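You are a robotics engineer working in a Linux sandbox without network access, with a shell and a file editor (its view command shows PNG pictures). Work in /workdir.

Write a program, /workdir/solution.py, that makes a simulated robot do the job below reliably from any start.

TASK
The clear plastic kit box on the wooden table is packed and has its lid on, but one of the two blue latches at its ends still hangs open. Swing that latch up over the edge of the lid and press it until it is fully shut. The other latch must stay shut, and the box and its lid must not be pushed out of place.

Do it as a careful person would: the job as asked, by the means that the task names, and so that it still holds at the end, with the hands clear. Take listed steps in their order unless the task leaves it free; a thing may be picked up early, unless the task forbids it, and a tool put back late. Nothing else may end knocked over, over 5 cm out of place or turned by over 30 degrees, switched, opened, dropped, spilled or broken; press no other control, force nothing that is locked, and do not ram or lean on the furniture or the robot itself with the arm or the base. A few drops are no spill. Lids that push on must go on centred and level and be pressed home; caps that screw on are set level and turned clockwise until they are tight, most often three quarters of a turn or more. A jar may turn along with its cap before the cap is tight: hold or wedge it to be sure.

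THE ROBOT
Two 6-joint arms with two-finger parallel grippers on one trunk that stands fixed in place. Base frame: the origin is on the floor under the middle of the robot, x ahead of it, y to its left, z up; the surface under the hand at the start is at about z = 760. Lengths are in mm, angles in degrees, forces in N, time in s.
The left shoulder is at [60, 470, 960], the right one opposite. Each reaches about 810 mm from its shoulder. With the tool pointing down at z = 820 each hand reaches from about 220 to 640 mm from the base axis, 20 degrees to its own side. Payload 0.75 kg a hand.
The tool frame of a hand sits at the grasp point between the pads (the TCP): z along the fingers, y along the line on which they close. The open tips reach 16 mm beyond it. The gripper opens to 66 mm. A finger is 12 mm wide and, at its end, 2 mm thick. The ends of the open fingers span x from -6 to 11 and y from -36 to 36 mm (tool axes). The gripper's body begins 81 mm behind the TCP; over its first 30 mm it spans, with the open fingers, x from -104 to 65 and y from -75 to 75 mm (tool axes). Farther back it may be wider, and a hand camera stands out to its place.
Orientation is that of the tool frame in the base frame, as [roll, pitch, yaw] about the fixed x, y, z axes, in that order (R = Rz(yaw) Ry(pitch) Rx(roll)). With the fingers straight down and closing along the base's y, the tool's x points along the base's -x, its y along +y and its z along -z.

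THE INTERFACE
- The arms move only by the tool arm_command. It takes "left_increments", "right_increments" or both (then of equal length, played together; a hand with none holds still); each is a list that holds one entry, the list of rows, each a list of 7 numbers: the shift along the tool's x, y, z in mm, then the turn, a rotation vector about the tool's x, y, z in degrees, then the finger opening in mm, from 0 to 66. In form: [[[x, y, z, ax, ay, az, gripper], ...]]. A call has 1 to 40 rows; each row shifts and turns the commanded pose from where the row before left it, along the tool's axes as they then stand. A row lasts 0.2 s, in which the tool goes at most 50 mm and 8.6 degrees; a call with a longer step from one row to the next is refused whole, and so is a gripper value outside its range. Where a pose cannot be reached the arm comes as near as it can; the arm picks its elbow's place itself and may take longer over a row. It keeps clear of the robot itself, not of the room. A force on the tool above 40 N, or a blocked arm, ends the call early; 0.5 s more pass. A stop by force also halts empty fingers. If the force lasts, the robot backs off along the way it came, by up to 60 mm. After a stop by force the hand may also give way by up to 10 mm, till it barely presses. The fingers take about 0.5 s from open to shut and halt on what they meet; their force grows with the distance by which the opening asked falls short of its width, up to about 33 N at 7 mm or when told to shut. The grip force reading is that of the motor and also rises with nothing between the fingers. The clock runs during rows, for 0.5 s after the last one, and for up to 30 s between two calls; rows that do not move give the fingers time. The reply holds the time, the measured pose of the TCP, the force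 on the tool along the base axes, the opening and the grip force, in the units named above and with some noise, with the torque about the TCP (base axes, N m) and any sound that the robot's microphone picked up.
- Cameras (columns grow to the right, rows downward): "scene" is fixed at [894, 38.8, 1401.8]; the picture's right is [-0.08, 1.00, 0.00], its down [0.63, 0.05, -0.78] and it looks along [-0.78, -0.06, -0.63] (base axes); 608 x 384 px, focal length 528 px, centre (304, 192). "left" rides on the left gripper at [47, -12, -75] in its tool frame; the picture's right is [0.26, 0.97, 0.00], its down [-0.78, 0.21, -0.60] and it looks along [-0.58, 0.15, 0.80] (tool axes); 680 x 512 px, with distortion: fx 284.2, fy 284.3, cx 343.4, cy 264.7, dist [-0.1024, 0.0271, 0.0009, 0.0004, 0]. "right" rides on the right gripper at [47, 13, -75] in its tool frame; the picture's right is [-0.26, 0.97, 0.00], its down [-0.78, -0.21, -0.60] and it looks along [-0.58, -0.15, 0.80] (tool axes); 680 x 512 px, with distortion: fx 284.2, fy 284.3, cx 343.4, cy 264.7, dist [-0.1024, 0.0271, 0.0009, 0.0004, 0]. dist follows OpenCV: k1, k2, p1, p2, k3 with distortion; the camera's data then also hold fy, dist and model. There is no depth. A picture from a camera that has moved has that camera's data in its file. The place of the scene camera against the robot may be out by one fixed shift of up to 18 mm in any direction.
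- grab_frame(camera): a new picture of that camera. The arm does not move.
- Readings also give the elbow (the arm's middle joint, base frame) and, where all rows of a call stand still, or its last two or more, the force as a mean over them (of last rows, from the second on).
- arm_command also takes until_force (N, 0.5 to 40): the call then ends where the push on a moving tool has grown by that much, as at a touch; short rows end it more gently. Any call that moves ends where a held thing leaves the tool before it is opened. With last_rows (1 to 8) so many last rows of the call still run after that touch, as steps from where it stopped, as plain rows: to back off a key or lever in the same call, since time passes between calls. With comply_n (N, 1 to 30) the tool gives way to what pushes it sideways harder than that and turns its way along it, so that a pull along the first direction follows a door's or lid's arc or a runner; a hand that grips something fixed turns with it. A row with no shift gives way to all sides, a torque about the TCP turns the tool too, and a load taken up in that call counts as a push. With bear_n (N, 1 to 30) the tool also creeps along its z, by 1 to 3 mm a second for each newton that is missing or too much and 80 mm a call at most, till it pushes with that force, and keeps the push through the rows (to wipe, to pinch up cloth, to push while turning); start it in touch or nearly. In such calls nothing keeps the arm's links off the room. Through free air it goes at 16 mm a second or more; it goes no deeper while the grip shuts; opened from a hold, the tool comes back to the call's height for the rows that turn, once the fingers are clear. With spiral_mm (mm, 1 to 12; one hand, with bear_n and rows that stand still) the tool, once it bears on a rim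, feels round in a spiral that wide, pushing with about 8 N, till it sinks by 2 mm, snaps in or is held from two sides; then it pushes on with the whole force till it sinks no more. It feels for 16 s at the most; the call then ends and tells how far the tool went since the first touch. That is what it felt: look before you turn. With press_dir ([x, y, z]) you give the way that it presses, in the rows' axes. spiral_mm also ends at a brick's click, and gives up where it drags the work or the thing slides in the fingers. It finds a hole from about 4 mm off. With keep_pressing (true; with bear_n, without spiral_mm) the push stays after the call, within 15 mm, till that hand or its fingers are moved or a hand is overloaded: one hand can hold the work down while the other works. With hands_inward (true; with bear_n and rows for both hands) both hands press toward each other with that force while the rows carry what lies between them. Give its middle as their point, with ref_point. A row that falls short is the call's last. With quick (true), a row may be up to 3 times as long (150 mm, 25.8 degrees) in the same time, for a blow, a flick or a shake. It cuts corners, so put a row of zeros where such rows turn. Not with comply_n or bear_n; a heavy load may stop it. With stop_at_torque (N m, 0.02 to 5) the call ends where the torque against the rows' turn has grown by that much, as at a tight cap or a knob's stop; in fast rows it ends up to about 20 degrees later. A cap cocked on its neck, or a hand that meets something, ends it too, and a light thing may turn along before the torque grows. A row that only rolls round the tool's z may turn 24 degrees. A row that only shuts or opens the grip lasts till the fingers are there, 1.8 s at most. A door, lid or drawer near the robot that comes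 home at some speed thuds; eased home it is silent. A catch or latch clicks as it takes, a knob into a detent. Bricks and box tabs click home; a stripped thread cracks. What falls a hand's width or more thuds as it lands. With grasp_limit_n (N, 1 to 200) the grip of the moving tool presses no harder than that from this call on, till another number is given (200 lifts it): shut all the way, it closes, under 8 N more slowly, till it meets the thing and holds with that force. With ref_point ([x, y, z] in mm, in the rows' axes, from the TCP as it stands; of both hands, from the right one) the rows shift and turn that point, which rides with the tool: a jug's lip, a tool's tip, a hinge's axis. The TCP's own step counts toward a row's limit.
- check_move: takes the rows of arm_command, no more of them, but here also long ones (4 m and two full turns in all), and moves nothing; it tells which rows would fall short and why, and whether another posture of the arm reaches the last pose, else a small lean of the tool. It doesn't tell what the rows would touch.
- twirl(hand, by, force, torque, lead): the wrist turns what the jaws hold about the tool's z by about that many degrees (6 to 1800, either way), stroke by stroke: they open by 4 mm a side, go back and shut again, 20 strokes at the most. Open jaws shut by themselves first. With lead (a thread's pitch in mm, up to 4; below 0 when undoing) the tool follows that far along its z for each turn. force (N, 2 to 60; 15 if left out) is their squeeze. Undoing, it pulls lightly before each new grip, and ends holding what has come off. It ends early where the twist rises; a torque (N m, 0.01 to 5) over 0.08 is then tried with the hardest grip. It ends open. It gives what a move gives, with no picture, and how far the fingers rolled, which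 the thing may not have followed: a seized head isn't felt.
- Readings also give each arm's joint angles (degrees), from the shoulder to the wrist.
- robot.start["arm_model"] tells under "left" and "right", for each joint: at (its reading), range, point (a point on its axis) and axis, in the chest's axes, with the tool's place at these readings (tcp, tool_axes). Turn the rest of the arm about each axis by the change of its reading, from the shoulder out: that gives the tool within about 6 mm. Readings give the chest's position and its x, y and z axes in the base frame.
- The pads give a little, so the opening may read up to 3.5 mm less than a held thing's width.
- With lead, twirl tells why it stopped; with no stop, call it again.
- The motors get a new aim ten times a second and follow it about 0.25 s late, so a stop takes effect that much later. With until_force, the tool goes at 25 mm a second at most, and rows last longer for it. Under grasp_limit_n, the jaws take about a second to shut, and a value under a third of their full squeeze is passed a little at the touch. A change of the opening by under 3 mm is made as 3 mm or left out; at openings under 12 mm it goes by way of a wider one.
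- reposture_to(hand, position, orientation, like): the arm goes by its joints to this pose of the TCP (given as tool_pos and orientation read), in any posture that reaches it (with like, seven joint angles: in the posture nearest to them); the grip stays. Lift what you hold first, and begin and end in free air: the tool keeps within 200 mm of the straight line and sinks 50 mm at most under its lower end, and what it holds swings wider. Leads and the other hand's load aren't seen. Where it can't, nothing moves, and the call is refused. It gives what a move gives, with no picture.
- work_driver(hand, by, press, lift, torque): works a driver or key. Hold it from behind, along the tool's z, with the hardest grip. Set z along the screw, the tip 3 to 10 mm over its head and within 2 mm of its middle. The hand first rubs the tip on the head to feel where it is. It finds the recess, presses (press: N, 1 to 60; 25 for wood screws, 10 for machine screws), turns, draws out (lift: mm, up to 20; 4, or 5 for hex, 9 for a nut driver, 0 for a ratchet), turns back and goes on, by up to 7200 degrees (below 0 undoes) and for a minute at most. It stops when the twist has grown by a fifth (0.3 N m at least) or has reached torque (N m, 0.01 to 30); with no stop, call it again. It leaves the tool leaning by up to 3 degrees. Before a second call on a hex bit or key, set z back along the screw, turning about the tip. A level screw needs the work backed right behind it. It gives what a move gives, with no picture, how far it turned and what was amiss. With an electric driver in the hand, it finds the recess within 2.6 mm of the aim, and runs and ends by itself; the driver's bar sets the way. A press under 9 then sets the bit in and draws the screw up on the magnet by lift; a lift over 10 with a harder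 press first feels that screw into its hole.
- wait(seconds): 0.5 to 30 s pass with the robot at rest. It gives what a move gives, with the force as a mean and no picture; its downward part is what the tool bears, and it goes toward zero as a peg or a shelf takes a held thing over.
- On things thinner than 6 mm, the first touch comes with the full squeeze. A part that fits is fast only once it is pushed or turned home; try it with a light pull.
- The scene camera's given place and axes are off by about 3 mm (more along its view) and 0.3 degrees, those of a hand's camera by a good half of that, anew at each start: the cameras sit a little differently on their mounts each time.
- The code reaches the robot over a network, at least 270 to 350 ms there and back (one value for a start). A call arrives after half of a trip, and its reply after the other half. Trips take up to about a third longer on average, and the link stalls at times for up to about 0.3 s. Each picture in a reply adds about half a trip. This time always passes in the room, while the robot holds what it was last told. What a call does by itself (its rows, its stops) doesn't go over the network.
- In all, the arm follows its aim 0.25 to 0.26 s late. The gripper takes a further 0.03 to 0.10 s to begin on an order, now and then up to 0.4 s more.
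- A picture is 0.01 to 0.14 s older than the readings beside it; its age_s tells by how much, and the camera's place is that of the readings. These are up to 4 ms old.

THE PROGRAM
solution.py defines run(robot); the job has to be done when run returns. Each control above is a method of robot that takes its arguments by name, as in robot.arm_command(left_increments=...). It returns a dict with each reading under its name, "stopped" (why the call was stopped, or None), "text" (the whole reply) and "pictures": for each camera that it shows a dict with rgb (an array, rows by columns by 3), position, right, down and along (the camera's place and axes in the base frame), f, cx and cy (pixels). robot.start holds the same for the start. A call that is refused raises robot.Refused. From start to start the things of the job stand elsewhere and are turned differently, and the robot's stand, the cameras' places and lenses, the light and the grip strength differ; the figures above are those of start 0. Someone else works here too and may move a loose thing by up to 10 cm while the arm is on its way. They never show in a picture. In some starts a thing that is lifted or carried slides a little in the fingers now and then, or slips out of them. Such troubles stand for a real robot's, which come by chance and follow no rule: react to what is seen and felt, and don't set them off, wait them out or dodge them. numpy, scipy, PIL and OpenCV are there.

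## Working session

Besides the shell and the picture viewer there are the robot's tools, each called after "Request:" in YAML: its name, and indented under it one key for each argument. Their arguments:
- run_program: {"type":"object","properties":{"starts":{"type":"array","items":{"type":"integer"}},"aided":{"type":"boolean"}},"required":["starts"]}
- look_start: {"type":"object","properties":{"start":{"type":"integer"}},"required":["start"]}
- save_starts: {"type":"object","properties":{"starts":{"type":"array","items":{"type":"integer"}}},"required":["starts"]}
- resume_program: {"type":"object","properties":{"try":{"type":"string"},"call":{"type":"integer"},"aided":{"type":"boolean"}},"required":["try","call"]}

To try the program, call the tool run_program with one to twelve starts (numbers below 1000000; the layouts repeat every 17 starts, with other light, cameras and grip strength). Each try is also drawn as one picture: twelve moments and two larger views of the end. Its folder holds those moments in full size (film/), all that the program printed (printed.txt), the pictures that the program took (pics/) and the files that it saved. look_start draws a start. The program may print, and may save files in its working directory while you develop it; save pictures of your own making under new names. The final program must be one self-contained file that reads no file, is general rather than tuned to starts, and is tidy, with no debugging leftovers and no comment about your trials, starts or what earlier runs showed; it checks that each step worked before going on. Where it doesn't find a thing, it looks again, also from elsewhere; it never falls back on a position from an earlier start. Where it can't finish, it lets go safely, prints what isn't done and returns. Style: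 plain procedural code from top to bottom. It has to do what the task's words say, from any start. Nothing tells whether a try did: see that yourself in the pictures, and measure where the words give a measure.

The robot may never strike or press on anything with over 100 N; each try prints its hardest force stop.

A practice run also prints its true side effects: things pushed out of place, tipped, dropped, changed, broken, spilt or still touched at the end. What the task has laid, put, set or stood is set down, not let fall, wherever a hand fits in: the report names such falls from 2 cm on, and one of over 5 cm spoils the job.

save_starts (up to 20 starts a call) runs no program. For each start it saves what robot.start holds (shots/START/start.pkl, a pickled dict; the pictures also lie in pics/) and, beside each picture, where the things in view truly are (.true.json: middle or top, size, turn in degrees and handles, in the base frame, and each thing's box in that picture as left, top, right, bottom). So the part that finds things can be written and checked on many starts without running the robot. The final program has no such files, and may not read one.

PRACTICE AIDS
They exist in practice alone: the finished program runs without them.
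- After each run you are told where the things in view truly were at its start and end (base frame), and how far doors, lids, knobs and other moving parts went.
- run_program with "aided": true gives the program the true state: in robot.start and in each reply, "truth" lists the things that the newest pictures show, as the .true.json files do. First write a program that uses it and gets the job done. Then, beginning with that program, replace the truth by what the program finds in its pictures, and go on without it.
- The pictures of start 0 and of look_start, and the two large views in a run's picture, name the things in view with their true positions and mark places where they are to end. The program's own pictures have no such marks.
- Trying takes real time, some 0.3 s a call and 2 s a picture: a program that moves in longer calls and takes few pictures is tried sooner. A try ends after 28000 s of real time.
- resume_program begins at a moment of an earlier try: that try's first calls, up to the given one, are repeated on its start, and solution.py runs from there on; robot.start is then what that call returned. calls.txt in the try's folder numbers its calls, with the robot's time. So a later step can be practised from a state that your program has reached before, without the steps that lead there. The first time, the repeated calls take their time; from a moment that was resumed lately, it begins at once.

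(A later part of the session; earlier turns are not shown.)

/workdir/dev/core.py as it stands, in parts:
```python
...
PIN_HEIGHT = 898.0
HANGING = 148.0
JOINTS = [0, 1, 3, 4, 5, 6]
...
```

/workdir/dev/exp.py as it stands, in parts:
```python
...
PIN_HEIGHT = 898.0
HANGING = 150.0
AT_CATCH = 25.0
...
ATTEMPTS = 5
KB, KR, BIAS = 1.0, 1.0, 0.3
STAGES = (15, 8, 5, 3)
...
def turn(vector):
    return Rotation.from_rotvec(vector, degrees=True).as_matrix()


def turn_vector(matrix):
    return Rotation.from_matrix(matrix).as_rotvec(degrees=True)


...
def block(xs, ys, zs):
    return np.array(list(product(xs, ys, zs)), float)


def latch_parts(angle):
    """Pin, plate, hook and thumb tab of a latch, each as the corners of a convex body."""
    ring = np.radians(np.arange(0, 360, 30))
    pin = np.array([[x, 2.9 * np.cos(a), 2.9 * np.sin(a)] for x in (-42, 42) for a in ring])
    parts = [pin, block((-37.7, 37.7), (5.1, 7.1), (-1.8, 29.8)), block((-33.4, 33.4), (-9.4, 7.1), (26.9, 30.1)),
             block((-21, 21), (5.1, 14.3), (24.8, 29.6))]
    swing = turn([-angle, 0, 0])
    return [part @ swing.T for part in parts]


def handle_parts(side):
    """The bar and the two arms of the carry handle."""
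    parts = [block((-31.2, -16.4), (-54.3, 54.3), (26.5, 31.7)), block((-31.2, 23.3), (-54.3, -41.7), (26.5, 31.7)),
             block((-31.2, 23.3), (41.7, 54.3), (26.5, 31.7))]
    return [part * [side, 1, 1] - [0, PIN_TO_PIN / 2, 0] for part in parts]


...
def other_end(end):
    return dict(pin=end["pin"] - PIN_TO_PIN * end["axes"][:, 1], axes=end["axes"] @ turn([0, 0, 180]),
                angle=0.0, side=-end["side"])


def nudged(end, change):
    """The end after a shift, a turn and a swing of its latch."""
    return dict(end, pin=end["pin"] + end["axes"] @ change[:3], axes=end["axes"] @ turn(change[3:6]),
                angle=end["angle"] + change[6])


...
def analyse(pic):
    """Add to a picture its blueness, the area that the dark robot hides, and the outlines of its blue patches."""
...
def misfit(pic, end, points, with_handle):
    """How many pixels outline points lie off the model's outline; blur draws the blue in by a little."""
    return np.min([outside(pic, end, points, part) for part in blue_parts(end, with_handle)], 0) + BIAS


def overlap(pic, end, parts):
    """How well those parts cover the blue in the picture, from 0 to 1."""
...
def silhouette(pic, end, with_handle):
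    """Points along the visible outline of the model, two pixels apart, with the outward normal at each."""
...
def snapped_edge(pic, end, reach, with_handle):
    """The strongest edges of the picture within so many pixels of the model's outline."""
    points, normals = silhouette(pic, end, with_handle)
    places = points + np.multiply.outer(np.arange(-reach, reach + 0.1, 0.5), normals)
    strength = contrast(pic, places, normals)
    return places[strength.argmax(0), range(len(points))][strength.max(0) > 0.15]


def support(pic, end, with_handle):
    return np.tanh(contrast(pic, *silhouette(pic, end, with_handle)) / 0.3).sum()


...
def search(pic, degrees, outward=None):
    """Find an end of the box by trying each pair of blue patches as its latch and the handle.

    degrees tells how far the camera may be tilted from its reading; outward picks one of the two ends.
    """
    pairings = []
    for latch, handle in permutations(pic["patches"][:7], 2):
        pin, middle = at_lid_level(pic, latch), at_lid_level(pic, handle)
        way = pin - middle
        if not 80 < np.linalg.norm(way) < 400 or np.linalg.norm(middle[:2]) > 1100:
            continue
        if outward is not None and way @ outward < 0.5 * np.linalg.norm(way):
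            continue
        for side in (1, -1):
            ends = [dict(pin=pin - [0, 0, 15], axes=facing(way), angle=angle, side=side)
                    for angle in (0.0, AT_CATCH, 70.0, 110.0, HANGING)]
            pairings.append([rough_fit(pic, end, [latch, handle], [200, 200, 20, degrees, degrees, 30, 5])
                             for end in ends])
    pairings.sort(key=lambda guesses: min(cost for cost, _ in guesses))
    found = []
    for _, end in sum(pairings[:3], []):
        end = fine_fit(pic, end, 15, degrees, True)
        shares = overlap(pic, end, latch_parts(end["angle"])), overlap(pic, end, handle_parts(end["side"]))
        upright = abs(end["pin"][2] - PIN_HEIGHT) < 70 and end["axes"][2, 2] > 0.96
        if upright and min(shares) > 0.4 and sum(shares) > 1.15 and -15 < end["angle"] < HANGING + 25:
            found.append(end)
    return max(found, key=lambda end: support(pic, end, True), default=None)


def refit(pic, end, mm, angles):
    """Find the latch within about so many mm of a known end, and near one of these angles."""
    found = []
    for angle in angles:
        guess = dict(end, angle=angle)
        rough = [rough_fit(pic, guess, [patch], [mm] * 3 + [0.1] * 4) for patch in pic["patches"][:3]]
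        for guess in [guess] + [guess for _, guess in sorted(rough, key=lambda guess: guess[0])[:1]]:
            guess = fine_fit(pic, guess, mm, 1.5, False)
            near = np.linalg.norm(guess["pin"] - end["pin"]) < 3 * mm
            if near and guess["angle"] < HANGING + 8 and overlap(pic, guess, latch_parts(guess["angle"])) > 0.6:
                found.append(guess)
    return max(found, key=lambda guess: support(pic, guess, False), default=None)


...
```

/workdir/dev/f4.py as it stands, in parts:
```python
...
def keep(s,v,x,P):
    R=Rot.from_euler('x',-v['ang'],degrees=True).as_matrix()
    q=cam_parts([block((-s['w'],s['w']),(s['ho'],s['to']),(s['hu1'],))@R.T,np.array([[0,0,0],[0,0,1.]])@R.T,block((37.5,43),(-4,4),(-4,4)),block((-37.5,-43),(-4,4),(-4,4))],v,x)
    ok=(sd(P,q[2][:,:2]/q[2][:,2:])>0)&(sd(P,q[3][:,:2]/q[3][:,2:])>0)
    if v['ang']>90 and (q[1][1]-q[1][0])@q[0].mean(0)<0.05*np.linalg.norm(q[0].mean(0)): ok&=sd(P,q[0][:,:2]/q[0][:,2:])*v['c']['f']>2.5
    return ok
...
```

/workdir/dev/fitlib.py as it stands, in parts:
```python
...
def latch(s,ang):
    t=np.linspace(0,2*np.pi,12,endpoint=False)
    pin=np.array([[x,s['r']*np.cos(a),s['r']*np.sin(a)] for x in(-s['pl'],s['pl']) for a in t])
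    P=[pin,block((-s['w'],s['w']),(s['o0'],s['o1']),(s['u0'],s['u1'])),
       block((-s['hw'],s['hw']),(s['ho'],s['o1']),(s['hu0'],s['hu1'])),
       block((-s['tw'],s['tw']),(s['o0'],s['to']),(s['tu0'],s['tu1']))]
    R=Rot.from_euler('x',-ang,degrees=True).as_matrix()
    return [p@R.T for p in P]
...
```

```bash
cd /workdir; cat > dev/bundle.py <<'E'
import sys,pickle,glob,os; sys.path.insert(0,'dev')
import exp as M
from exp import *
np.set_printoptions(linewidth=200,suppress=True,precision=2)
M.KB,M.KR,M.BIAS=map(float,sys.argv[1].split(','))
S=dict(r=2.9,pl=42,w=37.7,o0=5.1,o1=7.1,u0=-1.8,u1=29.8,hw=33.4,ho=-9.4,hu0=26.9,hu1=30.1,tw=21,to=14.3,tu0=24.8,tu1=29.6,ga0=-31.2,ga1=-16.4,ga2=23.3,gl=54.3,gb=41.7,gu0=26.5,gu1=31.7)
K=list(S);S0=dict(S)
def lp(angle):
    s=S;ring = np.radians(np.arange(0, 360, 30))
    pin = np.array([[x, s['r'] * np.cos(a), s['r'] * np.sin(a)] for x in (-s['pl'], s['pl']) for a in ring])
    P=[pin,block((-s['w'],s['w']),(s['o0'],s['o1']),(s['u0'],s['u1'])),block((-s['hw'],s['hw']),(s['ho'],s['o1']-.01),(s['hu0'],s['hu1'])),block((-s['tw'],s['tw']),(s['o0']+.01,s['to']),(s['tu0'],s['tu1']))]
    R=turn([-angle,0,0]);return [p@R.T for p in P]
def hp(side):
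    s=S;u=(s['gu0'],s['gu1'])
    P=[block((s['ga0'],s['ga1']),(-s['gl'],s['gl']),u),block((s['ga0'],s['ga2']),(-s['gl'],-s['gb']),u),block((s['ga0'],s['ga2']),(s['gb'],s['gl']),u)]
    return [p*[side,1,1]-[0,166,0] for p in P]
M.latch_parts=lp;M.handle_parts=hp
D=[]
for f in sorted(glob.glob('runs/x01*/log.pkl')):
    for tag,h,e,p,now in pickle.load(open(f,'rb')):
        if abs(e['angle']-now)<10: D.append([analyse(p),dict(e,angle=now),tag=='survey'])
print(len(D))
for it in range(10):
    n=len(K);A=np.eye(n)/1.5**2;b=np.array([S[k]-S0[k] for k in K])/1.5**2;keep=[];rms=[]
    for d in D:
        pic,e,wh=d;pts=M.snapped_edge(pic,e,4 if it<5 else 3,wh);r=M.misfit(pic,e,pts,wh);rms.append(np.median(np.abs(r)))
        Jp=np.array([M.misfit(pic,nudged(e,st),pts,wh)-r for st in 0.05*np.eye(7)[:6]]).T/0.05
        Js=[]
        for k in K:
            S[k]+=.05;Js.append((M.misfit(pic,e,pts,wh)-r)/.05);S[k]-=.05
        Js=np.array(Js).T;w=0.1/(0.6**2+r**2)
        P=Jp.T@(w[:,None]*Jp)+np.diag([1/25]*3+[1/1.0]*3);C=Jp.T@(w[:,None]*Js);g=Jp.T@(w*r)
        A+=Js.T@(w[:,None]*Js)-C.T@np.linalg.solve(P,C);b+=Js.T@(w*r)-C.T@np.linalg.solve(P,g);keep.append((P,C,g))
    ds=-np.linalg.solve(A,b)
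    for k,v in zip(K,ds): S[k]+=v
    for d,(P,C,g) in zip(D,keep): d[1]=nudged(d[1],np.r_[-np.linalg.solve(P,g+C@ds),0])
    if it%3==0: print(it,'%.3f'%np.mean(rms),{k:round(float(v),1) for k,v in S.items()},flush=True)
E
export OMP_NUM_THREADS=1; (python3 dev/bundle.py 3,0.5,0.3 > /tmp/b1 & python3 dev/bundle.py 3,0.5,0.0 > /tmp/b2; wait); cat /tmp/b1 /tmp/b2
```

```text
45
0 0.548 {'r': 2.8, 'pl': 41.8, 'w': 37.7, 'o0': 5.2, 'o1': 6.9, 'u0': -2.3, 'u1': 29.6, 'hw': 33.4, 'ho': -9.5, 'hu0': 26.6, 'hu1': 29.9, 'tw': 21.3, 'to': 14.2, 'tu0': 25.3, 'tu1': 29.5, 'ga0': -31.2, 'ga1': -16.4, 'ga2': 23.2, 'gl': 54.5, 'gb': 41.8, 'gu0': 27.4, 'gu1': 32.2}
3 0.308 {'r': 2.6, 'pl': 41.6, 'w': 37.7, 'o0': 5.3, 'o1': 6.8, 'u0': -2.8, 'u1': 29.4, 'hw': 33.5, 'ho': -9.6, 'hu0': 26.3, 'hu1': 29.7, 'tw': 21.4, 'to': 14.2, 'tu0': 25.9, 'tu1': 29.4, 'ga0': -31.3, 'ga1': -16.4, 'ga2': 23.0, 'gl': 54.6, 'gb': 42.1, 'gu0': 28.0, 'gu1': 32.7}
6 0.290 {'r': 2.6, 'pl': 41.3, 'w': 37.7, 'o0': 5.3, 'o1': 6.7, 'u0': -2.8, 'u1': 29.4, 'hw': 33.5, 'ho': -9.7, 'hu0': 26.3, 'hu1': 29.7, 'tw': 21.4, 'to': 14.2, 'tu0': 26.0, 'tu1': 29.4, 'ga0': -31.3, 'ga1': -16.4, 'ga2': 22.9, 'gl': 54.6, 'gb': 42.1, 'gu0': 28.0, 'gu1': 32.7}
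9 0.289 {'r': 2.6, 'pl': 41.2, 'w': 37.6, 'o0': 5.2, 'o1': 6.7, 'u0': -2.8, 'u1': 29.4, 'hw': 33.5, 'ho': -9.7, 'hu0': 26.3, 'hu1': 29.6, 'tw': 21.4, 'to': 14.2, 'tu0': 26.0, 'tu1': 29.4, 'ga0': -31.3, 'ga1': -16.4, 'ga2': 22.9, 'gl': 54.6, 'gb': 42.0, 'gu0': 28.0, 'gu1': 32.6}
45
0 0.663 {'r': 2.7, 'pl': 41.8, 'w': 37.6, 'o0': 5.2, 'o1': 6.8, 'u0': -2.3, 'u1': 29.4, 'hw': 33.4, 'ho': -9.4, 'hu0': 26.5, 'hu1': 29.7, 'tw': 21.2, 'to': 14.2, 'tu0': 25.4, 'tu1': 29.4, 'ga0': -31.2, 'ga1': -16.5, 'ga2': 23.1, 'gl': 54.5, 'gb': 41.8, 'gu0': 27.6, 'gu1': 31.9}
3 0.278 {'r': 2.6, 'pl': 41.4, 'w': 37.6, 'o0': 5.4, 'o1': 6.7, 'u0': -2.7, 'u1': 29.2, 'hw': 33.4, 'ho': -9.5, 'hu0': 26.2, 'hu1': 29.5, 'tw': 21.3, 'to': 14.2, 'tu0': 25.8, 'tu1': 29.2, 'ga0': -31.1, 'ga1': -16.6, 'ga2': 22.8, 'gl': 54.5, 'gb': 42.0, 'gu0': 28.1, 'gu1': 32.2}
6 0.271 {'r': 2.5, 'pl': 41.1, 'w': 37.5, 'o0': 5.4, 'o1': 6.6, 'u0': -2.7, 'u1': 29.2, 'hw': 33.4, 'ho': -9.5, 'hu0': 26.3, 'hu1': 29.4, 'tw': 21.3, 'to': 14.2, 'tu0': 25.9, 'tu1': 29.2, 'ga0': -31.1, 'ga1': -16.7, 'ga2': 22.7, 'gl': 54.5, 'gb': 42.0, 'gu0': 28.1, 'gu1': 32.2}
9 0.222 {'r': 2.4, 'pl': 41.0, 'w': 37.5, 'o0': 5.4, 'o1': 6.6, 'u0': -2.7, 'u1': 29.2, 'hw': 33.4, 'ho': -9.5, 'hu0': 26.3, 'hu1': 29.5, 'tw': 21.3, 'to': 14.2, 'tu0': 25.9, 'tu1': 29.2, 'ga0': -31.1, 'ga1': -16.7, 'ga2': 22.7, 'gl': 54.5, 'gb': 42.0, 'gu0': 28.1, 'gu1': 32.1}
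```

```bash
cd /workdir; python3 - <<'E'
s=open('dev/exp.py').read()
s=s.replace('''    pin = np.array([[x, 2.9 * np.cos(a), 2.9 * np.sin(a)] for x in (-42, 42) for a in ring])
    parts = [pin, block((-37.7, 37.7), (5.1, 7.1), (-1.8, 29.8)), block((-33.4, 33.4), (-9.4, 7.1), (26.9, 30.1)),
             block((-21, 21), (5.1, 14.3), (24.8, 29.6))]''','''    pin = np.array([[x, 2.4 * np.cos(a), 2.4 * np.sin(a)] for x in (-41, 41) for a in ring])
    parts = [pin, block((-37.5, 37.5), (5.3, 6.7), (-2.7, 29.2)), block((-33.4, 33.4), (-9.5, 6.6), (26.3, 29.5)),
             block((-21.3, 21.3), (5.4, 14.2), (25.9, 29.3))]''')
s=s.replace('''    parts = [block((-31.2, -16.4), (-54.3, 54.3), (26.5, 31.7)), block((-31.2, 23.3), (-54.3, -41.7), (26.5, 31.7)),
             block((-31.2, 23.3), (41.7, 54.3), (26.5, 31.7))]''','''    parts = [block((-31.1, -16.7), (-54.4, 54.4), (28, 32)), block((-31, 22.7), (-54.5, -42), (28, 32)),
             block((-31, 22.7), (42, 54.5), (28, 32))]''')
s=s.replace("KB, KR, BIAS = 1.0, 1.0, 0.3","KB, KR, BIAS = 3.0, 0.5, 0.0")
open('dev/exp.py','w').write(s)
E
export OMP_NUM_THREADS=1; cat dev/t_search.py; (python3 dev/t_low.py 3,0.5,0 & python3 dev/t_low.py 3,1,0 2,1,0 3,0.3,0 > /tmp/b2; wait); cat /tmp/b2
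```

```text
import sys,pickle,json,time,glob; sys.path.insert(0,'dev')
from main import *
np.set_printoptions(linewidth=200,suppress=True,precision=1)
cams=sys.argv[1].split(',')
for s in map(int,sys.argv[2:]):
    d=pickle.load(open(f'shots/{s}/start.pkl','rb'))
    t=[t for t in json.load(open(f'shots/{s}/pics/000_scene.true.json'))['things'] if 'left latch' in t['name']][0]
    for c in cams:
        t0=time.time();pic=analyse(d['pictures'][c]);e=search(pic,.5 if c=='scene' else 4)
        if e is None: print(s,c,'NONE',len(pic['patches']),'%.1fs'%(time.time()-t0));continue
        sc=overlap(pic,e,latch_parts(e['angle'])),overlap(pic,e,handle_parts(e['side']))
        if e['axes'][1,1]<0: e=other_end(e)
        print(s,c,'err',e['pin']-t['pivot'],turn_vector(e['axes']),'ang %.0f side %d'%(e['angle'],e['side']),'ov %.2f %.2f'%sc,len(pic['patches']),'%.1fs'%(time.time()-t0))
010_start0 0 survey right -0.0 old -1 new -1 q 0.93 [0.  0.  0.3] [ 0.5 -0.1 -0. ]
010_start0 1 survey left 148.0 old 153 new 163 q 0.88 [-0.2  4.5  3.4] [ 0.6 -0.1  0.3]
010_start0 2 look right -0.0 old 3 new 1 q 0.91 [-0.8 -2.  -0.2] [ 0.5  0.9 -2.3]
010_start0 3 look left 148.1 old 148 new 144 q 0.78 [ 0.1 -7.7 -1.5] [0.6 0.3 0.8]
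010_start0 4 look left 148.1 old 134 new 146 q 0.88 [-0.2  0.7 -0.4] [0.7 1.  2.7]
010_start0 5 look left 148.2 old 146 new 147 q 0.87 [-0.5  0.5 -0.1] [0.7 0.8 2.1]
010_start0 6 look left 102.6 old 105 new 103 q 0.81 [ 0.1  1.  -0.8] [ 0.8 -1.2  1.5]
010_start0 7 look left 24.3 old 24 new 26 q 0.76 [0.1 0.9 0.4] [ 1.  -0.9  1.4]
010_start0 8 survey right -0.0 old -1 new -1 q 0.94 [-0.2 -0.4 -0.4] [ 0.3 -0.1 -0. ]
010_start0 9 survey left -0.0 old -0 new -0 q 0.93 [0.1 0.6 0.4] [ 0.3 -0.3  0.2]
010_start12 0 survey right -0.0 old -0 new 0 q 0.98 [-0.1 -0.5 -0.1] [ 0.3  0.  -0. ]
010_start12 1 survey left 148.0 old 156 new 164 q 0.88 [0.1 3.6 2.9] [ 0.6  0.3 -0. ]
010_start12 2 look right -0.0 old -1 new -1 q 0.99 [-0.4 -1.1  0.3] [ 0.5  0.3 -1.3]
010_start12 3 look left 148.1 old 147 new 150 q 0.90 [ 0.2 -0.8 -0.6] [ 0.7 -0.3  1.5]
010_start12 4 look left 148.1 old 147 new 150 q 0.91 [-0.3 -0.3 -0.8] [ 0.6 -1.2  2. ]
010_start12 5 look left 148.1 old 147 new 150 q 0.85 [-0.4  1.  -0.6] [ 0.7 -1.   0.6]
010_start12 6 look left 98.0 old 96 new 100 q 0.81 [-0.1  0.2  0.5] [ 0.6 -1.1  0.2]
010_start12 7 look left 26.8 old 28 new 27 q 0.79 [0.  1.2 0.2] [0.4 0.2 0.7]
010_start12 8 survey right -0.0 old -0 new 1 q 0.98 [-0.3 -0.8 -0.5] [0.2 0.1 0. ]
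010_start12 9 survey left -0.0 old -0 new 0 q 0.95 [ 0.4 -0.5 -0.9] [ 0.2 -0.3  0.2]
010_start3 0 survey right -0.0 old -1 new -0 q 0.96 [-0.2 -0.3 -0.2] [ 0.4 -0.2 -0. ]
010_start3 1 survey left 148.0 old 146 new 155 q 0.91 [0.  3.  1.7] [ 0.3  0.2 -0.2]
010_start3 2 look right -0.0 old -1 new -0 q 0.96 [-0.6 -1.9  0. ] [ 0.5  0.4 -1.5]
010_start3 3 look left 148.1 old 145 new 147 q 0.91 [ 0.3 -2.1 -1.2] [ 0.4 -0.5  1.5]
010_start3 4 look left 148.1 old 145 new 146 q 0.92 [-0.2 -0.5 -0.8] [ 0.2 -0.6  1.3]
010_start3 5 look left 148.1 old 146 new 148 q 0.89 [-0.2  1.  -0.4] [ 0.3 -0.1  0.2]
010_start3 6 look left 108.2 old 107 new 110 q 0.81 [-0.1  0.8 -0.2] [ 0.6 -0.3 -0. ]
010_start3 7 look left 24.7 old 24 new 26 q 0.82 [ 0.4 -0.3  0.1] [ 0.8 -0.6  1.4]
010_start3 8 survey right -0.0 old -1 new -0 q 0.96 [-0.3 -1.1 -0.9] [ 0.2 -0.  -0. ]
010_start3 9 survey left -0.0 old -1 new 0 q 0.94 [ 0.2 -0.6 -0.8] [0.2 0.  0. ]
010_start9 0 survey right -0.0 old -3 new -1 q 0.95 [-0.6 -1.4 -1.4] [ 0.2  0.1 -0. ]
010_start9 1 survey left 148.0 old 149 new 149 q 0.89 [ 0.   0.2 -0.1] [0.3 0.2 0.1]
010_start9 2 look right -0.0 old 3 new -0 q 0.96 [-0.5 -1.1  0.2] [ 0.5  0.  -0.7]
010_start9 3 look left 148.1 old 148 new 147 q 0.85 [ 1.5 -5.5 -0.6] [0.2 0.1 1.9]
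010_start9 4 look left 148.1 old 136 new 145 q 0.93 [-0.2 -1.  -0.3] [0.4 1.  4.5]
010_start9 5 look left 148.1 old 135 new 147 q 0.93 [-0.2 -0.3  0.1] [0.5 1.2 4.7]
010_start9 6 look left 102.8 old 127 new 103 q 0.84 [-4.1 -1.5 -6.6] [ 0.8 -0.7  4.3]
010_start9 7 survey right -0.0 old -3 new -1 q 0.95 [-0.6 -1.8 -1.9] [ 0.1 -0.1 -0. ]
010_start9 8 survey left 43.3 old 47 new 64 q 0.72 [ 0.6 -0.5 -1.4] [-0.   0.9 -0. ]
010_start9 9 look right -0.0 old 4 new 0 q 0.95 [-0.5 -1.3  0.2] [ 0.2  0.  -0.5]
010_start9 10 look left 43.4 old 41 new 42 q 0.84 [-0.7  1.7  0.4] [ 0.1  0.1 -0.1]
010_start9 11 look left 43.6 old 43 new 40 q 0.85 [-0.4  2.3  0.3] [-0.   0.4 -0.5]
010_start9 12 look left 43.6 old 42 new 42 q 0.86 [-0.6  2.2  0.3] [ 0.2  0.9 -0.7]
010_start9 13 look left 25.1 old 23 new 25 q 0.82 [0.2 0.2 0.4] [ 0.1 -0.5  1. ]
010_start9 14 survey right -0.0 old -3 new -1 q 0.95 [-0.7 -1.9 -2. ] [ 0.   0.1 -0. ]
010_start9 15 survey left -0.0 old -2 new 0 q 0.95 [ 0.2 -0.8 -0.8] [ 0.2 -0.1  0.1]
3.0 0.5 0.0 Fhang -1.1/2.2/4 Fmid -1.0/0.0/1 Fshut -0.2/0.7/1 Nhang -0.7/1.6/3 Nmid 0.1/1.5/3 Shang 9.6/6.4/16 Smid 20.4/0.0/20 Sshut -0.2/0.5/1
3.0 1.0 0.0 Fhang -1.1/2.2/4 Fmid -4.4/0.0/4 Fshut -0.2/0.7/2 Nhang -0.7/1.6/3 Nmid -0.5/2.8/7 Shang 9.4/6.6/16 Smid 14.1/0.0/14 Sshut -0.1/0.4/1
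2.0 1.0 0.0 Fhang -0.9/1.3/2 Fmid -4.8/0.0/5 Fshut -0.1/0.6/1 Nhang -0.9/1.3/3 Nmid -1.2/2.8/7 Shang -1.9/17.0/30 Smid 18.9/0.0/19 Sshut 0.0/0.4/1
3.0 0.3 0.0 Fhang -0.6/2.5/4 Fmid -2.5/0.0/2 Fshut -0.3/0.7/1 Nhang -0.4/1.6/2 Nmid -0.7/1.6/3 Shang 9.4/6.6/16 Smid 22.1/0.0/22 Sshut -0.3/0.5/1
```

```bash
cd /workdir; python3 - <<'E'
s=open('dev/exp.py').read()
s=s.replace('''                angle=end["angle"] + change[6])''','''                angle=min(end["angle"] + change[6], HANGING))''')
s=s.replace('''    """The end after a shift, a turn and a swing of its latch."""''','''    """The end after a shift, a turn and a swing of its latch, which goes no farther than its stop."""''')
s=s.replace("HANGING = 150.0","HANGING = 148.0")
s=s.replace('''near and guess["angle"] < HANGING + 8 and''','near and')
s=s.replace('''-15 < end["angle"] < HANGING + 25:''','''end["angle"] > -15:''')
s=s.replace("(0.0, AT_CATCH, 70.0, 110.0, HANGING)","(0.0, AT_CATCH, 50.0, 80.0, 115.0, HANGING)")
open('dev/exp.py','w').write(s)
E
sed -i 's/^from main import \*/import os;exec("from %s import *"%os.environ.get("MOD","main"))/' dev/t_search.py
sed -i "s/'ov %.2f %.2f'%sc,/'ov %.2f %.2f'%sc,'q %.2f'%q,/; s/^        if e\['axes'\]\[1,1\]<0/        q=support(pic,e,True)\/len(silhouette(pic,e,True)[0])\n&/" dev/t_search.py
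export OMP_NUM_THREADS=1 MOD=exp; (python3 dev/t_search.py scene $(seq 0 18) > /tmp/b1 & python3 dev/t_search.py scene $(seq 19 36) > /tmp/b2; wait); cat /tmp/b1 /tmp/b2
```

```text
0 scene err [13.7  0.2 -5.4] [ 0.1 -0.   0.2] ang 148 side 1 ov 0.78 0.94 q 0.91 2 2.3s
1 scene err [-8.1 -0.4 -8.2] [ 0.1  0.  -0.1] ang 148 side 1 ov 0.93 0.92 q 0.93 3 3.1s
2 scene err [-11.9   1.3 -10.1] [-0.   0.1 -1.3] ang 109 side 1 ov 0.80 0.90 q 0.90 3 3.3s
3 scene err [-7.6  4.9 -3.5] [-0.  -0.   0.4] ang 148 side 1 ov 0.95 0.91 q 0.93 3 3.0s
4 scene err [ 5.  -7.5 -3.5] [-0.   0.1  0.1] ang 118 side 1 ov 0.88 0.75 q 0.88 3 3.2s
5 scene err [-0.4 -8.9 -4.1] [-0.2 -0.   0.3] ang 148 side 1 ov 0.79 0.87 q 0.92 2 2.1s
6 scene err [-10.6  12.2  -4.7] [-0.  0.  0.] ang 148 side 1 ov 0.81 0.93 q 0.91 3 3.1s
7 scene err [ -0.1 -10.1  -3.9] [-0.1  0.   0. ] ang 148 side 1 ov 0.93 0.91 q 0.95 3 3.0s
8 scene err [ 5.7 -2.8 -5.3] [-0.  -0.  -0.3] ang 148 side 1 ov 0.92 0.95 q 0.96 3 2.9s
9 scene err [-2.1 -4.6 -7. ] [ 0.1 -0.1  0.3] ang 148 side 1 ov 0.96 0.85 q 0.94 4 3.1s
10 scene err [-4.7 -0.6 -0.8] [ 0.  -0.   0.1] ang 148 side 1 ov 0.94 0.90 q 0.92 3 3.2s
11 scene err [-4.2  7.8 -6.8] [ 0.  -0.   0.4] ang 148 side 1 ov 0.67 0.92 q 0.91 3 3.2s
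12 scene err [ 6.5 -4.7 -6.8] [0.1 0.  0. ] ang 148 side 1 ov 0.49 0.94 q 0.86 3 3.2s
13 scene err [-12.2  -2.8  -3.2] [-0.1  0.  -0.3] ang 148 side 1 ov 0.78 0.93 q 0.90 3 3.1s
14 scene err [14.2 -5.3 -5.8] [-0.  -0.   0.3] ang 148 side 1 ov 0.93 0.92 q 0.95 3 3.1s
15 scene err [ 6.5  8.7 -6.6] [ 0.  -0.   0.1] ang 148 side 1 ov 0.87 0.92 q 0.94 3 3.1s
16 scene err [ 6.9 -4.1 -0.7] [-0.   0.   0.1] ang 148 side 1 ov 0.73 0.88 q 0.92 3 3.1s
17 scene err [ 6.6 -6.9 -6.3] [-0.2  0.  -0. ] ang 148 side 1 ov 0.94 0.91 q 0.95 5 3.3s
18 scene err [-13.    7.4  -4.3] [0.  0.  0.1] ang 148 side 1 ov 0.68 0.92 q 0.90 3 3.1s
19 scene err [-0.9 10.  -6.3] [ 0.1 -0.  -0.2] ang 148 side 1 ov 0.76 0.94 q 0.91 3 3.3s
20 scene err [-4.5 11.4 -1.9] [-0.1  0.   0.4] ang 148 side 1 ov 0.79 0.91 q 0.92 3 3.2s
21 scene err [-2.9  9.1 -4.5] [0.1 0.  0.3] ang 148 side 1 ov 0.69 0.91 q 0.91 3 3.0s
22 scene err [-7.9 -4.6 -3.1] [-0.   0.   0.3] ang 148 side 1 ov 0.93 0.90 q 0.95 3 3.1s
23 scene err [11.4 -2.5 -1.9] [ 0. -0. -0.] ang 148 side 1 ov 0.92 0.95 q 0.96 3 2.9s
24 scene err [ -3.4 -11.9  -3.5] [ 0.  -0.1  0.3] ang 148 side 1 ov 0.71 0.82 q 0.91 2 2.1s
25 scene err [  0.5 -13.9  -4.2] [ 0.  -0.   0.2] ang 148 side 1 ov 0.90 0.93 q 0.95 3 2.9s
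26 scene err [ 1.6  9.7 -8.9] [ 0.2 -0.1  0.2] ang 148 side 1 ov 0.96 0.94 q 0.94 3 2.7s
27 scene err [ 9.9  5.1 -6.5] [0.  0.  0.3] ang 148 side 1 ov 0.91 0.93 q 0.94 3 3.1s
28 scene err [-6.1 -6.1  1.7] [ 0.1  0.  -0. ] ang 148 side 1 ov 0.83 0.93 q 0.93 3 3.3s
29 scene NONE 5 3.0s
30 scene err [-5.3 -1.3 -4.7] [0.  0.  0.7] ang 148 side 1 ov 0.90 0.82 q 0.95 3 3.1s
31 scene err [  0.8 -13.6  -4.5] [-0. -0. -1.] ang 108 side 1 ov 0.78 0.80 q 0.86 2 2.4s
32 scene err [  3.  -11.4  -1.7] [-0.1  0.   0.3] ang 148 side 1 ov 0.83 0.94 q 0.96 2 2.2s
33 scene err [ 9.9  5.8 -0.4] [ 0.1 -0.1  0.3] ang 148 side 1 ov 0.96 0.90 q 0.96 4 3.4s
34 scene err [-7.3 -3.  -2.5] [-0.1  0.   0.1] ang 148 side 1 ov 0.93 0.90 q 0.94 3 2.9s
35 scene err [-7.8 -9.1 -7.1] [-0.1  0.   0.4] ang 148 side 1 ov 0.87 0.94 q 0.93 3 3.2s
36 scene err [ 4.4 -5.7 -2.7] [0.  0.1 0.3] ang 148 side 1 ov 0.56 0.94 q 0.88 3 3.1s
```

```bash
cd /workdir; cat > /tmp/cand.py <<'E'
import sys,pickle,json; sys.path.insert(0,'dev')
import exp as M
from exp import *
np.set_printoptions(linewidth=200,suppress=True,precision=1)
C=[]
_ff=M.fine_fit
def ff(pic,*a):
    e=_ff(pic,*a);C.append(e);return e
M.fine_fit=ff
R=[]
for s in map(int,sys.argv[2:]):
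    d=pickle.load(open(f'shots/{s}/start.pkl','rb'))
    t=[t for t in json.load(open(f'shots/{s}/pics/000_scene.true.json'))['things'] if 'left latch' in t['name']][0]
    for c in ('scene','left','right'):
        C.clear();pic=analyse(d['pictures'][c]);search(pic,.5 if c=='scene' else 4)
        for e in C:
            if not(abs(e["pin"][2] - PIN_HEIGHT) < 70 and e["axes"][2, 2] > 0.96): continue
            sc=overlap(pic,e,latch_parts(e['angle'])),overlap(pic,e,handle_parts(e['side']))
            n1=len(silhouette(pic,e,False)[0]);n=len(silhouette(pic,e,True)[0]);s1=support(pic,e,False);sa=support(pic,e,True)
            f=e if e['axes'][1,1]>0 else other_end(e)
            R.append((s,c,np.linalg.norm((f['pin']-t['pivot'])[:2]),abs(turn_vector(f['axes'])[2]),e['angle'],*sc,s1/max(n1,1),(sa-s1)/max(n-n1,1),n1,n-n1,e['axes'][1,1]>0))
pickle.dump(R,open(sys.argv[1],'wb'))
E
export OMP_NUM_THREADS=1; (python3 /tmp/cand.py /tmp/c1.pkl $(seq 0 18) & python3 /tmp/cand.py /tmp/c2.pkl $(seq 19 36); wait)
python3 - <<'E'
import pickle,numpy as np
R=pickle.load(open('/tmp/c1.pkl','rb'))+pickle.load(open('/tmp/c2.pkl','rb'))
f=lambda r:' '.join('%.2f'%x if isinstance(x,float) else str(x) for x in r)
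print('start 29');[print(f(r)) for r in R if r[0]==29 and r[1]=='scene']
for c in ('scene','left','right'):
    bad=[r for r in R if r[1]==c and (r[2]>(30 if c=='scene' else 70) or r[3]>10)]
    print(c,'bad',len(bad));[print('  ',f(r)) for r in sorted(bad,key=lambda r:-min(r[7],r[8]))[:8]]
    best=[max([r for r in R if r[1]==c and r[0]==s and r not in bad],key=lambda r:r[7]*r[9]+r[8]*r[10],default=None) for s in range(37)]
    print(' good',sum(b is not None for b in best));[print('  ',f(r)) for r in sorted([b for b in best if b],key=lambda r:min(r[7],r[8]))[:8]]
E
```

```text
start 29
29 scene 13.20 0.41 1.77 0.31 0.93 0.6772927 0.9846981 31 164 False
29 scene 10.86 0.61 21.84 0.03 0.93 0.49834514 0.9822987 23 165 False
29 scene 9.82 1.16 49.69 0.02 0.91 0.40247664 0.97610074 24 165 False
29 scene 9.23 2.34 59.57 0.03 0.87 0.36144254 0.92163855 23 167 False
29 scene 9.14 3.01 112.15 0.00 0.85 0.03620805 0.88516045 35 167 False
29 scene 8.82 3.13 148.00 0.00 0.85 0.072859615 0.8615802 65 167 False
29 scene 26.62 2.46 1.23 0.28 0.44 0.6744123 0.4282316 31 168 False
29 scene 21.53 0.88 24.28 0.06 0.45 0.4562752 0.449349 24 167 False
29 scene 19.64 0.35 50.84 0.04 0.44 0.38109344 0.4500158 25 167 False
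29 scene 16.91 0.45 64.47 0.05 0.44 0.3404457 0.45092845 25 168 False
29 scene 16.39 0.84 111.29 0.00 0.44 -0.0017739797 0.43660232 36 168 False
29 scene 16.49 0.80 148.00 0.00 0.42 -0.108445555 0.39169177 65 169 False
29 scene 1152.69 24.14 -0.10 0.00 0.00 0.0 0.11892655 0 10 True
29 scene 1154.58 24.51 25.21 0.00 0.00 0.0 0.101395726 0 10 True
29 scene 1155.65 25.90 50.02 0.00 0.00 0.0 -0.011099372 0 9 True
29 scene 1139.94 27.83 78.79 0.00 0.00 0.0 -0.17948434 0 10 True
scene bad 75
   14 scene 58.55 1.38 -1.61 0.74 0.60 0.58647746 0.58778924 108 157 True
   10 scene 54.40 1.20 2.75 0.70 0.59 0.5683232 0.6066373 102 144 True
   3 scene 59.36 1.34 4.08 0.75 0.57 0.62442154 0.5677555 101 143 True
   30 scene 30.67 3.42 2.93 0.35 0.42 0.7762883 0.5599842 72 123 False
   33 scene 86.55 2.04 18.25 0.73 0.55 0.6265722 0.55419856 102 110 True
   30 scene 61.34 1.33 8.38 0.72 0.51 0.5452972 0.58766395 104 138 True
   34 scene 53.13 2.26 4.48 0.68 0.60 0.53583354 0.6055921 103 146 True
   7 scene 50.54 2.23 -1.06 0.69 0.61 0.5329364 0.6031186 105 155 True
 good 37
   12 scene 8.03 0.02 148.00 0.49 0.94 0.6101527 0.9886964 88 168 True
   29 scene 13.20 0.41 1.77 0.31 0.93 0.6772927 0.9846981 31 164 False
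   36 scene 7.17 0.26 148.00 0.56 0.94 0.69300514 0.97377646 88 174 True
   31 scene 13.58 0.99 107.90 0.78 0.80 0.70818484 0.94823974 94 151 True
   11 scene 8.81 0.39 148.00 0.67 0.92 0.7537572 0.9890721 89 164 True
   2 scene 11.95 1.27 109.19 0.80 0.90 0.76714957 0.9823381 88 142 True
   13 scene 12.56 0.30 148.00 0.78 0.93 0.7717881 0.9799391 86 152 True
   19 scene 10.03 0.24 148.00 0.76 0.94 0.7869716 0.97589546 91 161 True
left bad 92
   11 left 35.51 25.77 112.20 0.76 0.40 0.9495802 0.8686285 16 6 True
   11 left 18.65 26.03 27.75 0.82 0.38 0.85599196 0.8557869 16 5 True
   11 left 38.74 25.04 148.00 0.68 0.42 0.78372383 0.8684829 14 6 True
   11 left 21.41 26.59 52.20 0.60 0.35 0.7805124 0.8561074 22 6 True
   11 left 114.13 16.35 148.00 0.20 0.75 0.7442938 0.84142303 4 13 False
   11 left 35.00 25.71 84.69 0.60 0.40 0.72573996 0.8669281 20 6 True
   11 left 107.94 17.83 148.00 0.25 0.73 0.70345926 0.94412 5 13 False
   16 left 33.63 17.12 -2.13 0.69 0.05 0.5923173 0.77322674 37 2 True
 good 6
   33 left 32.94 8.23 148.00 0.90 0.00 0.8730873 -0.014093126 67 7 True
   17 left 36.27 3.59 53.94 0.49 0.47 0.3995482 0.38265693 37 88 True
   14 left 43.45 5.47 148.00 0.89 0.52 0.90005314 0.47926635 53 64 True
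   27 left 19.00 0.32 148.00 0.87 0.91 0.8814432 0.902583 73 59 True
   15 left 5.72 0.48 148.00 0.87 0.88 0.9090636 0.9390229 64 46 True
   16 left 34.83 7.50 148.00 0.91 0.08 0.9296896 0.9679553 37 3 True
right bad 12
   0 right 60.62 13.63 122.71 0.21 0.37 0.31495786 0.27296704 42 138 True
   0 right 65.49 15.01 148.00 0.19 0.36 0.30989563 0.257342 47 138 True
   0 right 51.73 16.18 41.46 0.11 0.29 0.25117087 0.15723732 56 132 True
   0 right 65.97 18.12 1.67 0.11 0.28 0.12922943 0.13798946 100 136 True
   0 right 65.25 17.73 28.70 0.12 0.27 0.11033629 0.1156155 56 136 True
   20 right 277.42 48.74 78.47 0.14 0.17 0.19296394 0.06569701 31 43 False
   0 right 54.36 13.91 83.09 0.14 0.35 0.05396927 0.2695704 42 136 True
   31 right 182.73 4.95 33.89 0.18 0.09 0.053732693 0.1080616 175 83 True
 good 31
   16 right 19.65 2.80 -0.01 0.00 0.89 0.0 0.9838782 0 179 False
   21 right 17.66 0.34 80.07 0.00 0.91 0.0 0.97008777 0 203 False
   7 right 25.52 2.15 120.71 0.20 0.89 0.22844821 0.8799712 36 145 True
   25 right 3.43 0.17 24.79 0.05 0.96 0.22936112 0.973723 4 224 False
   3 right 8.71 0.02 17.16 0.00 0.96 0.30478984 0.9786322 25 241 False
   28 right 20.81 0.32 49.92 0.60 0.94 0.3765607 0.9639954 11 142 False
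   32 right 20.93 1.05 0.72 0.27 0.95 0.43485066 0.9556335 23 175 False
   1 right 7.36 0.98 77.25 0.81 0.92 0.43504897 0.9742659 3 188 False
```

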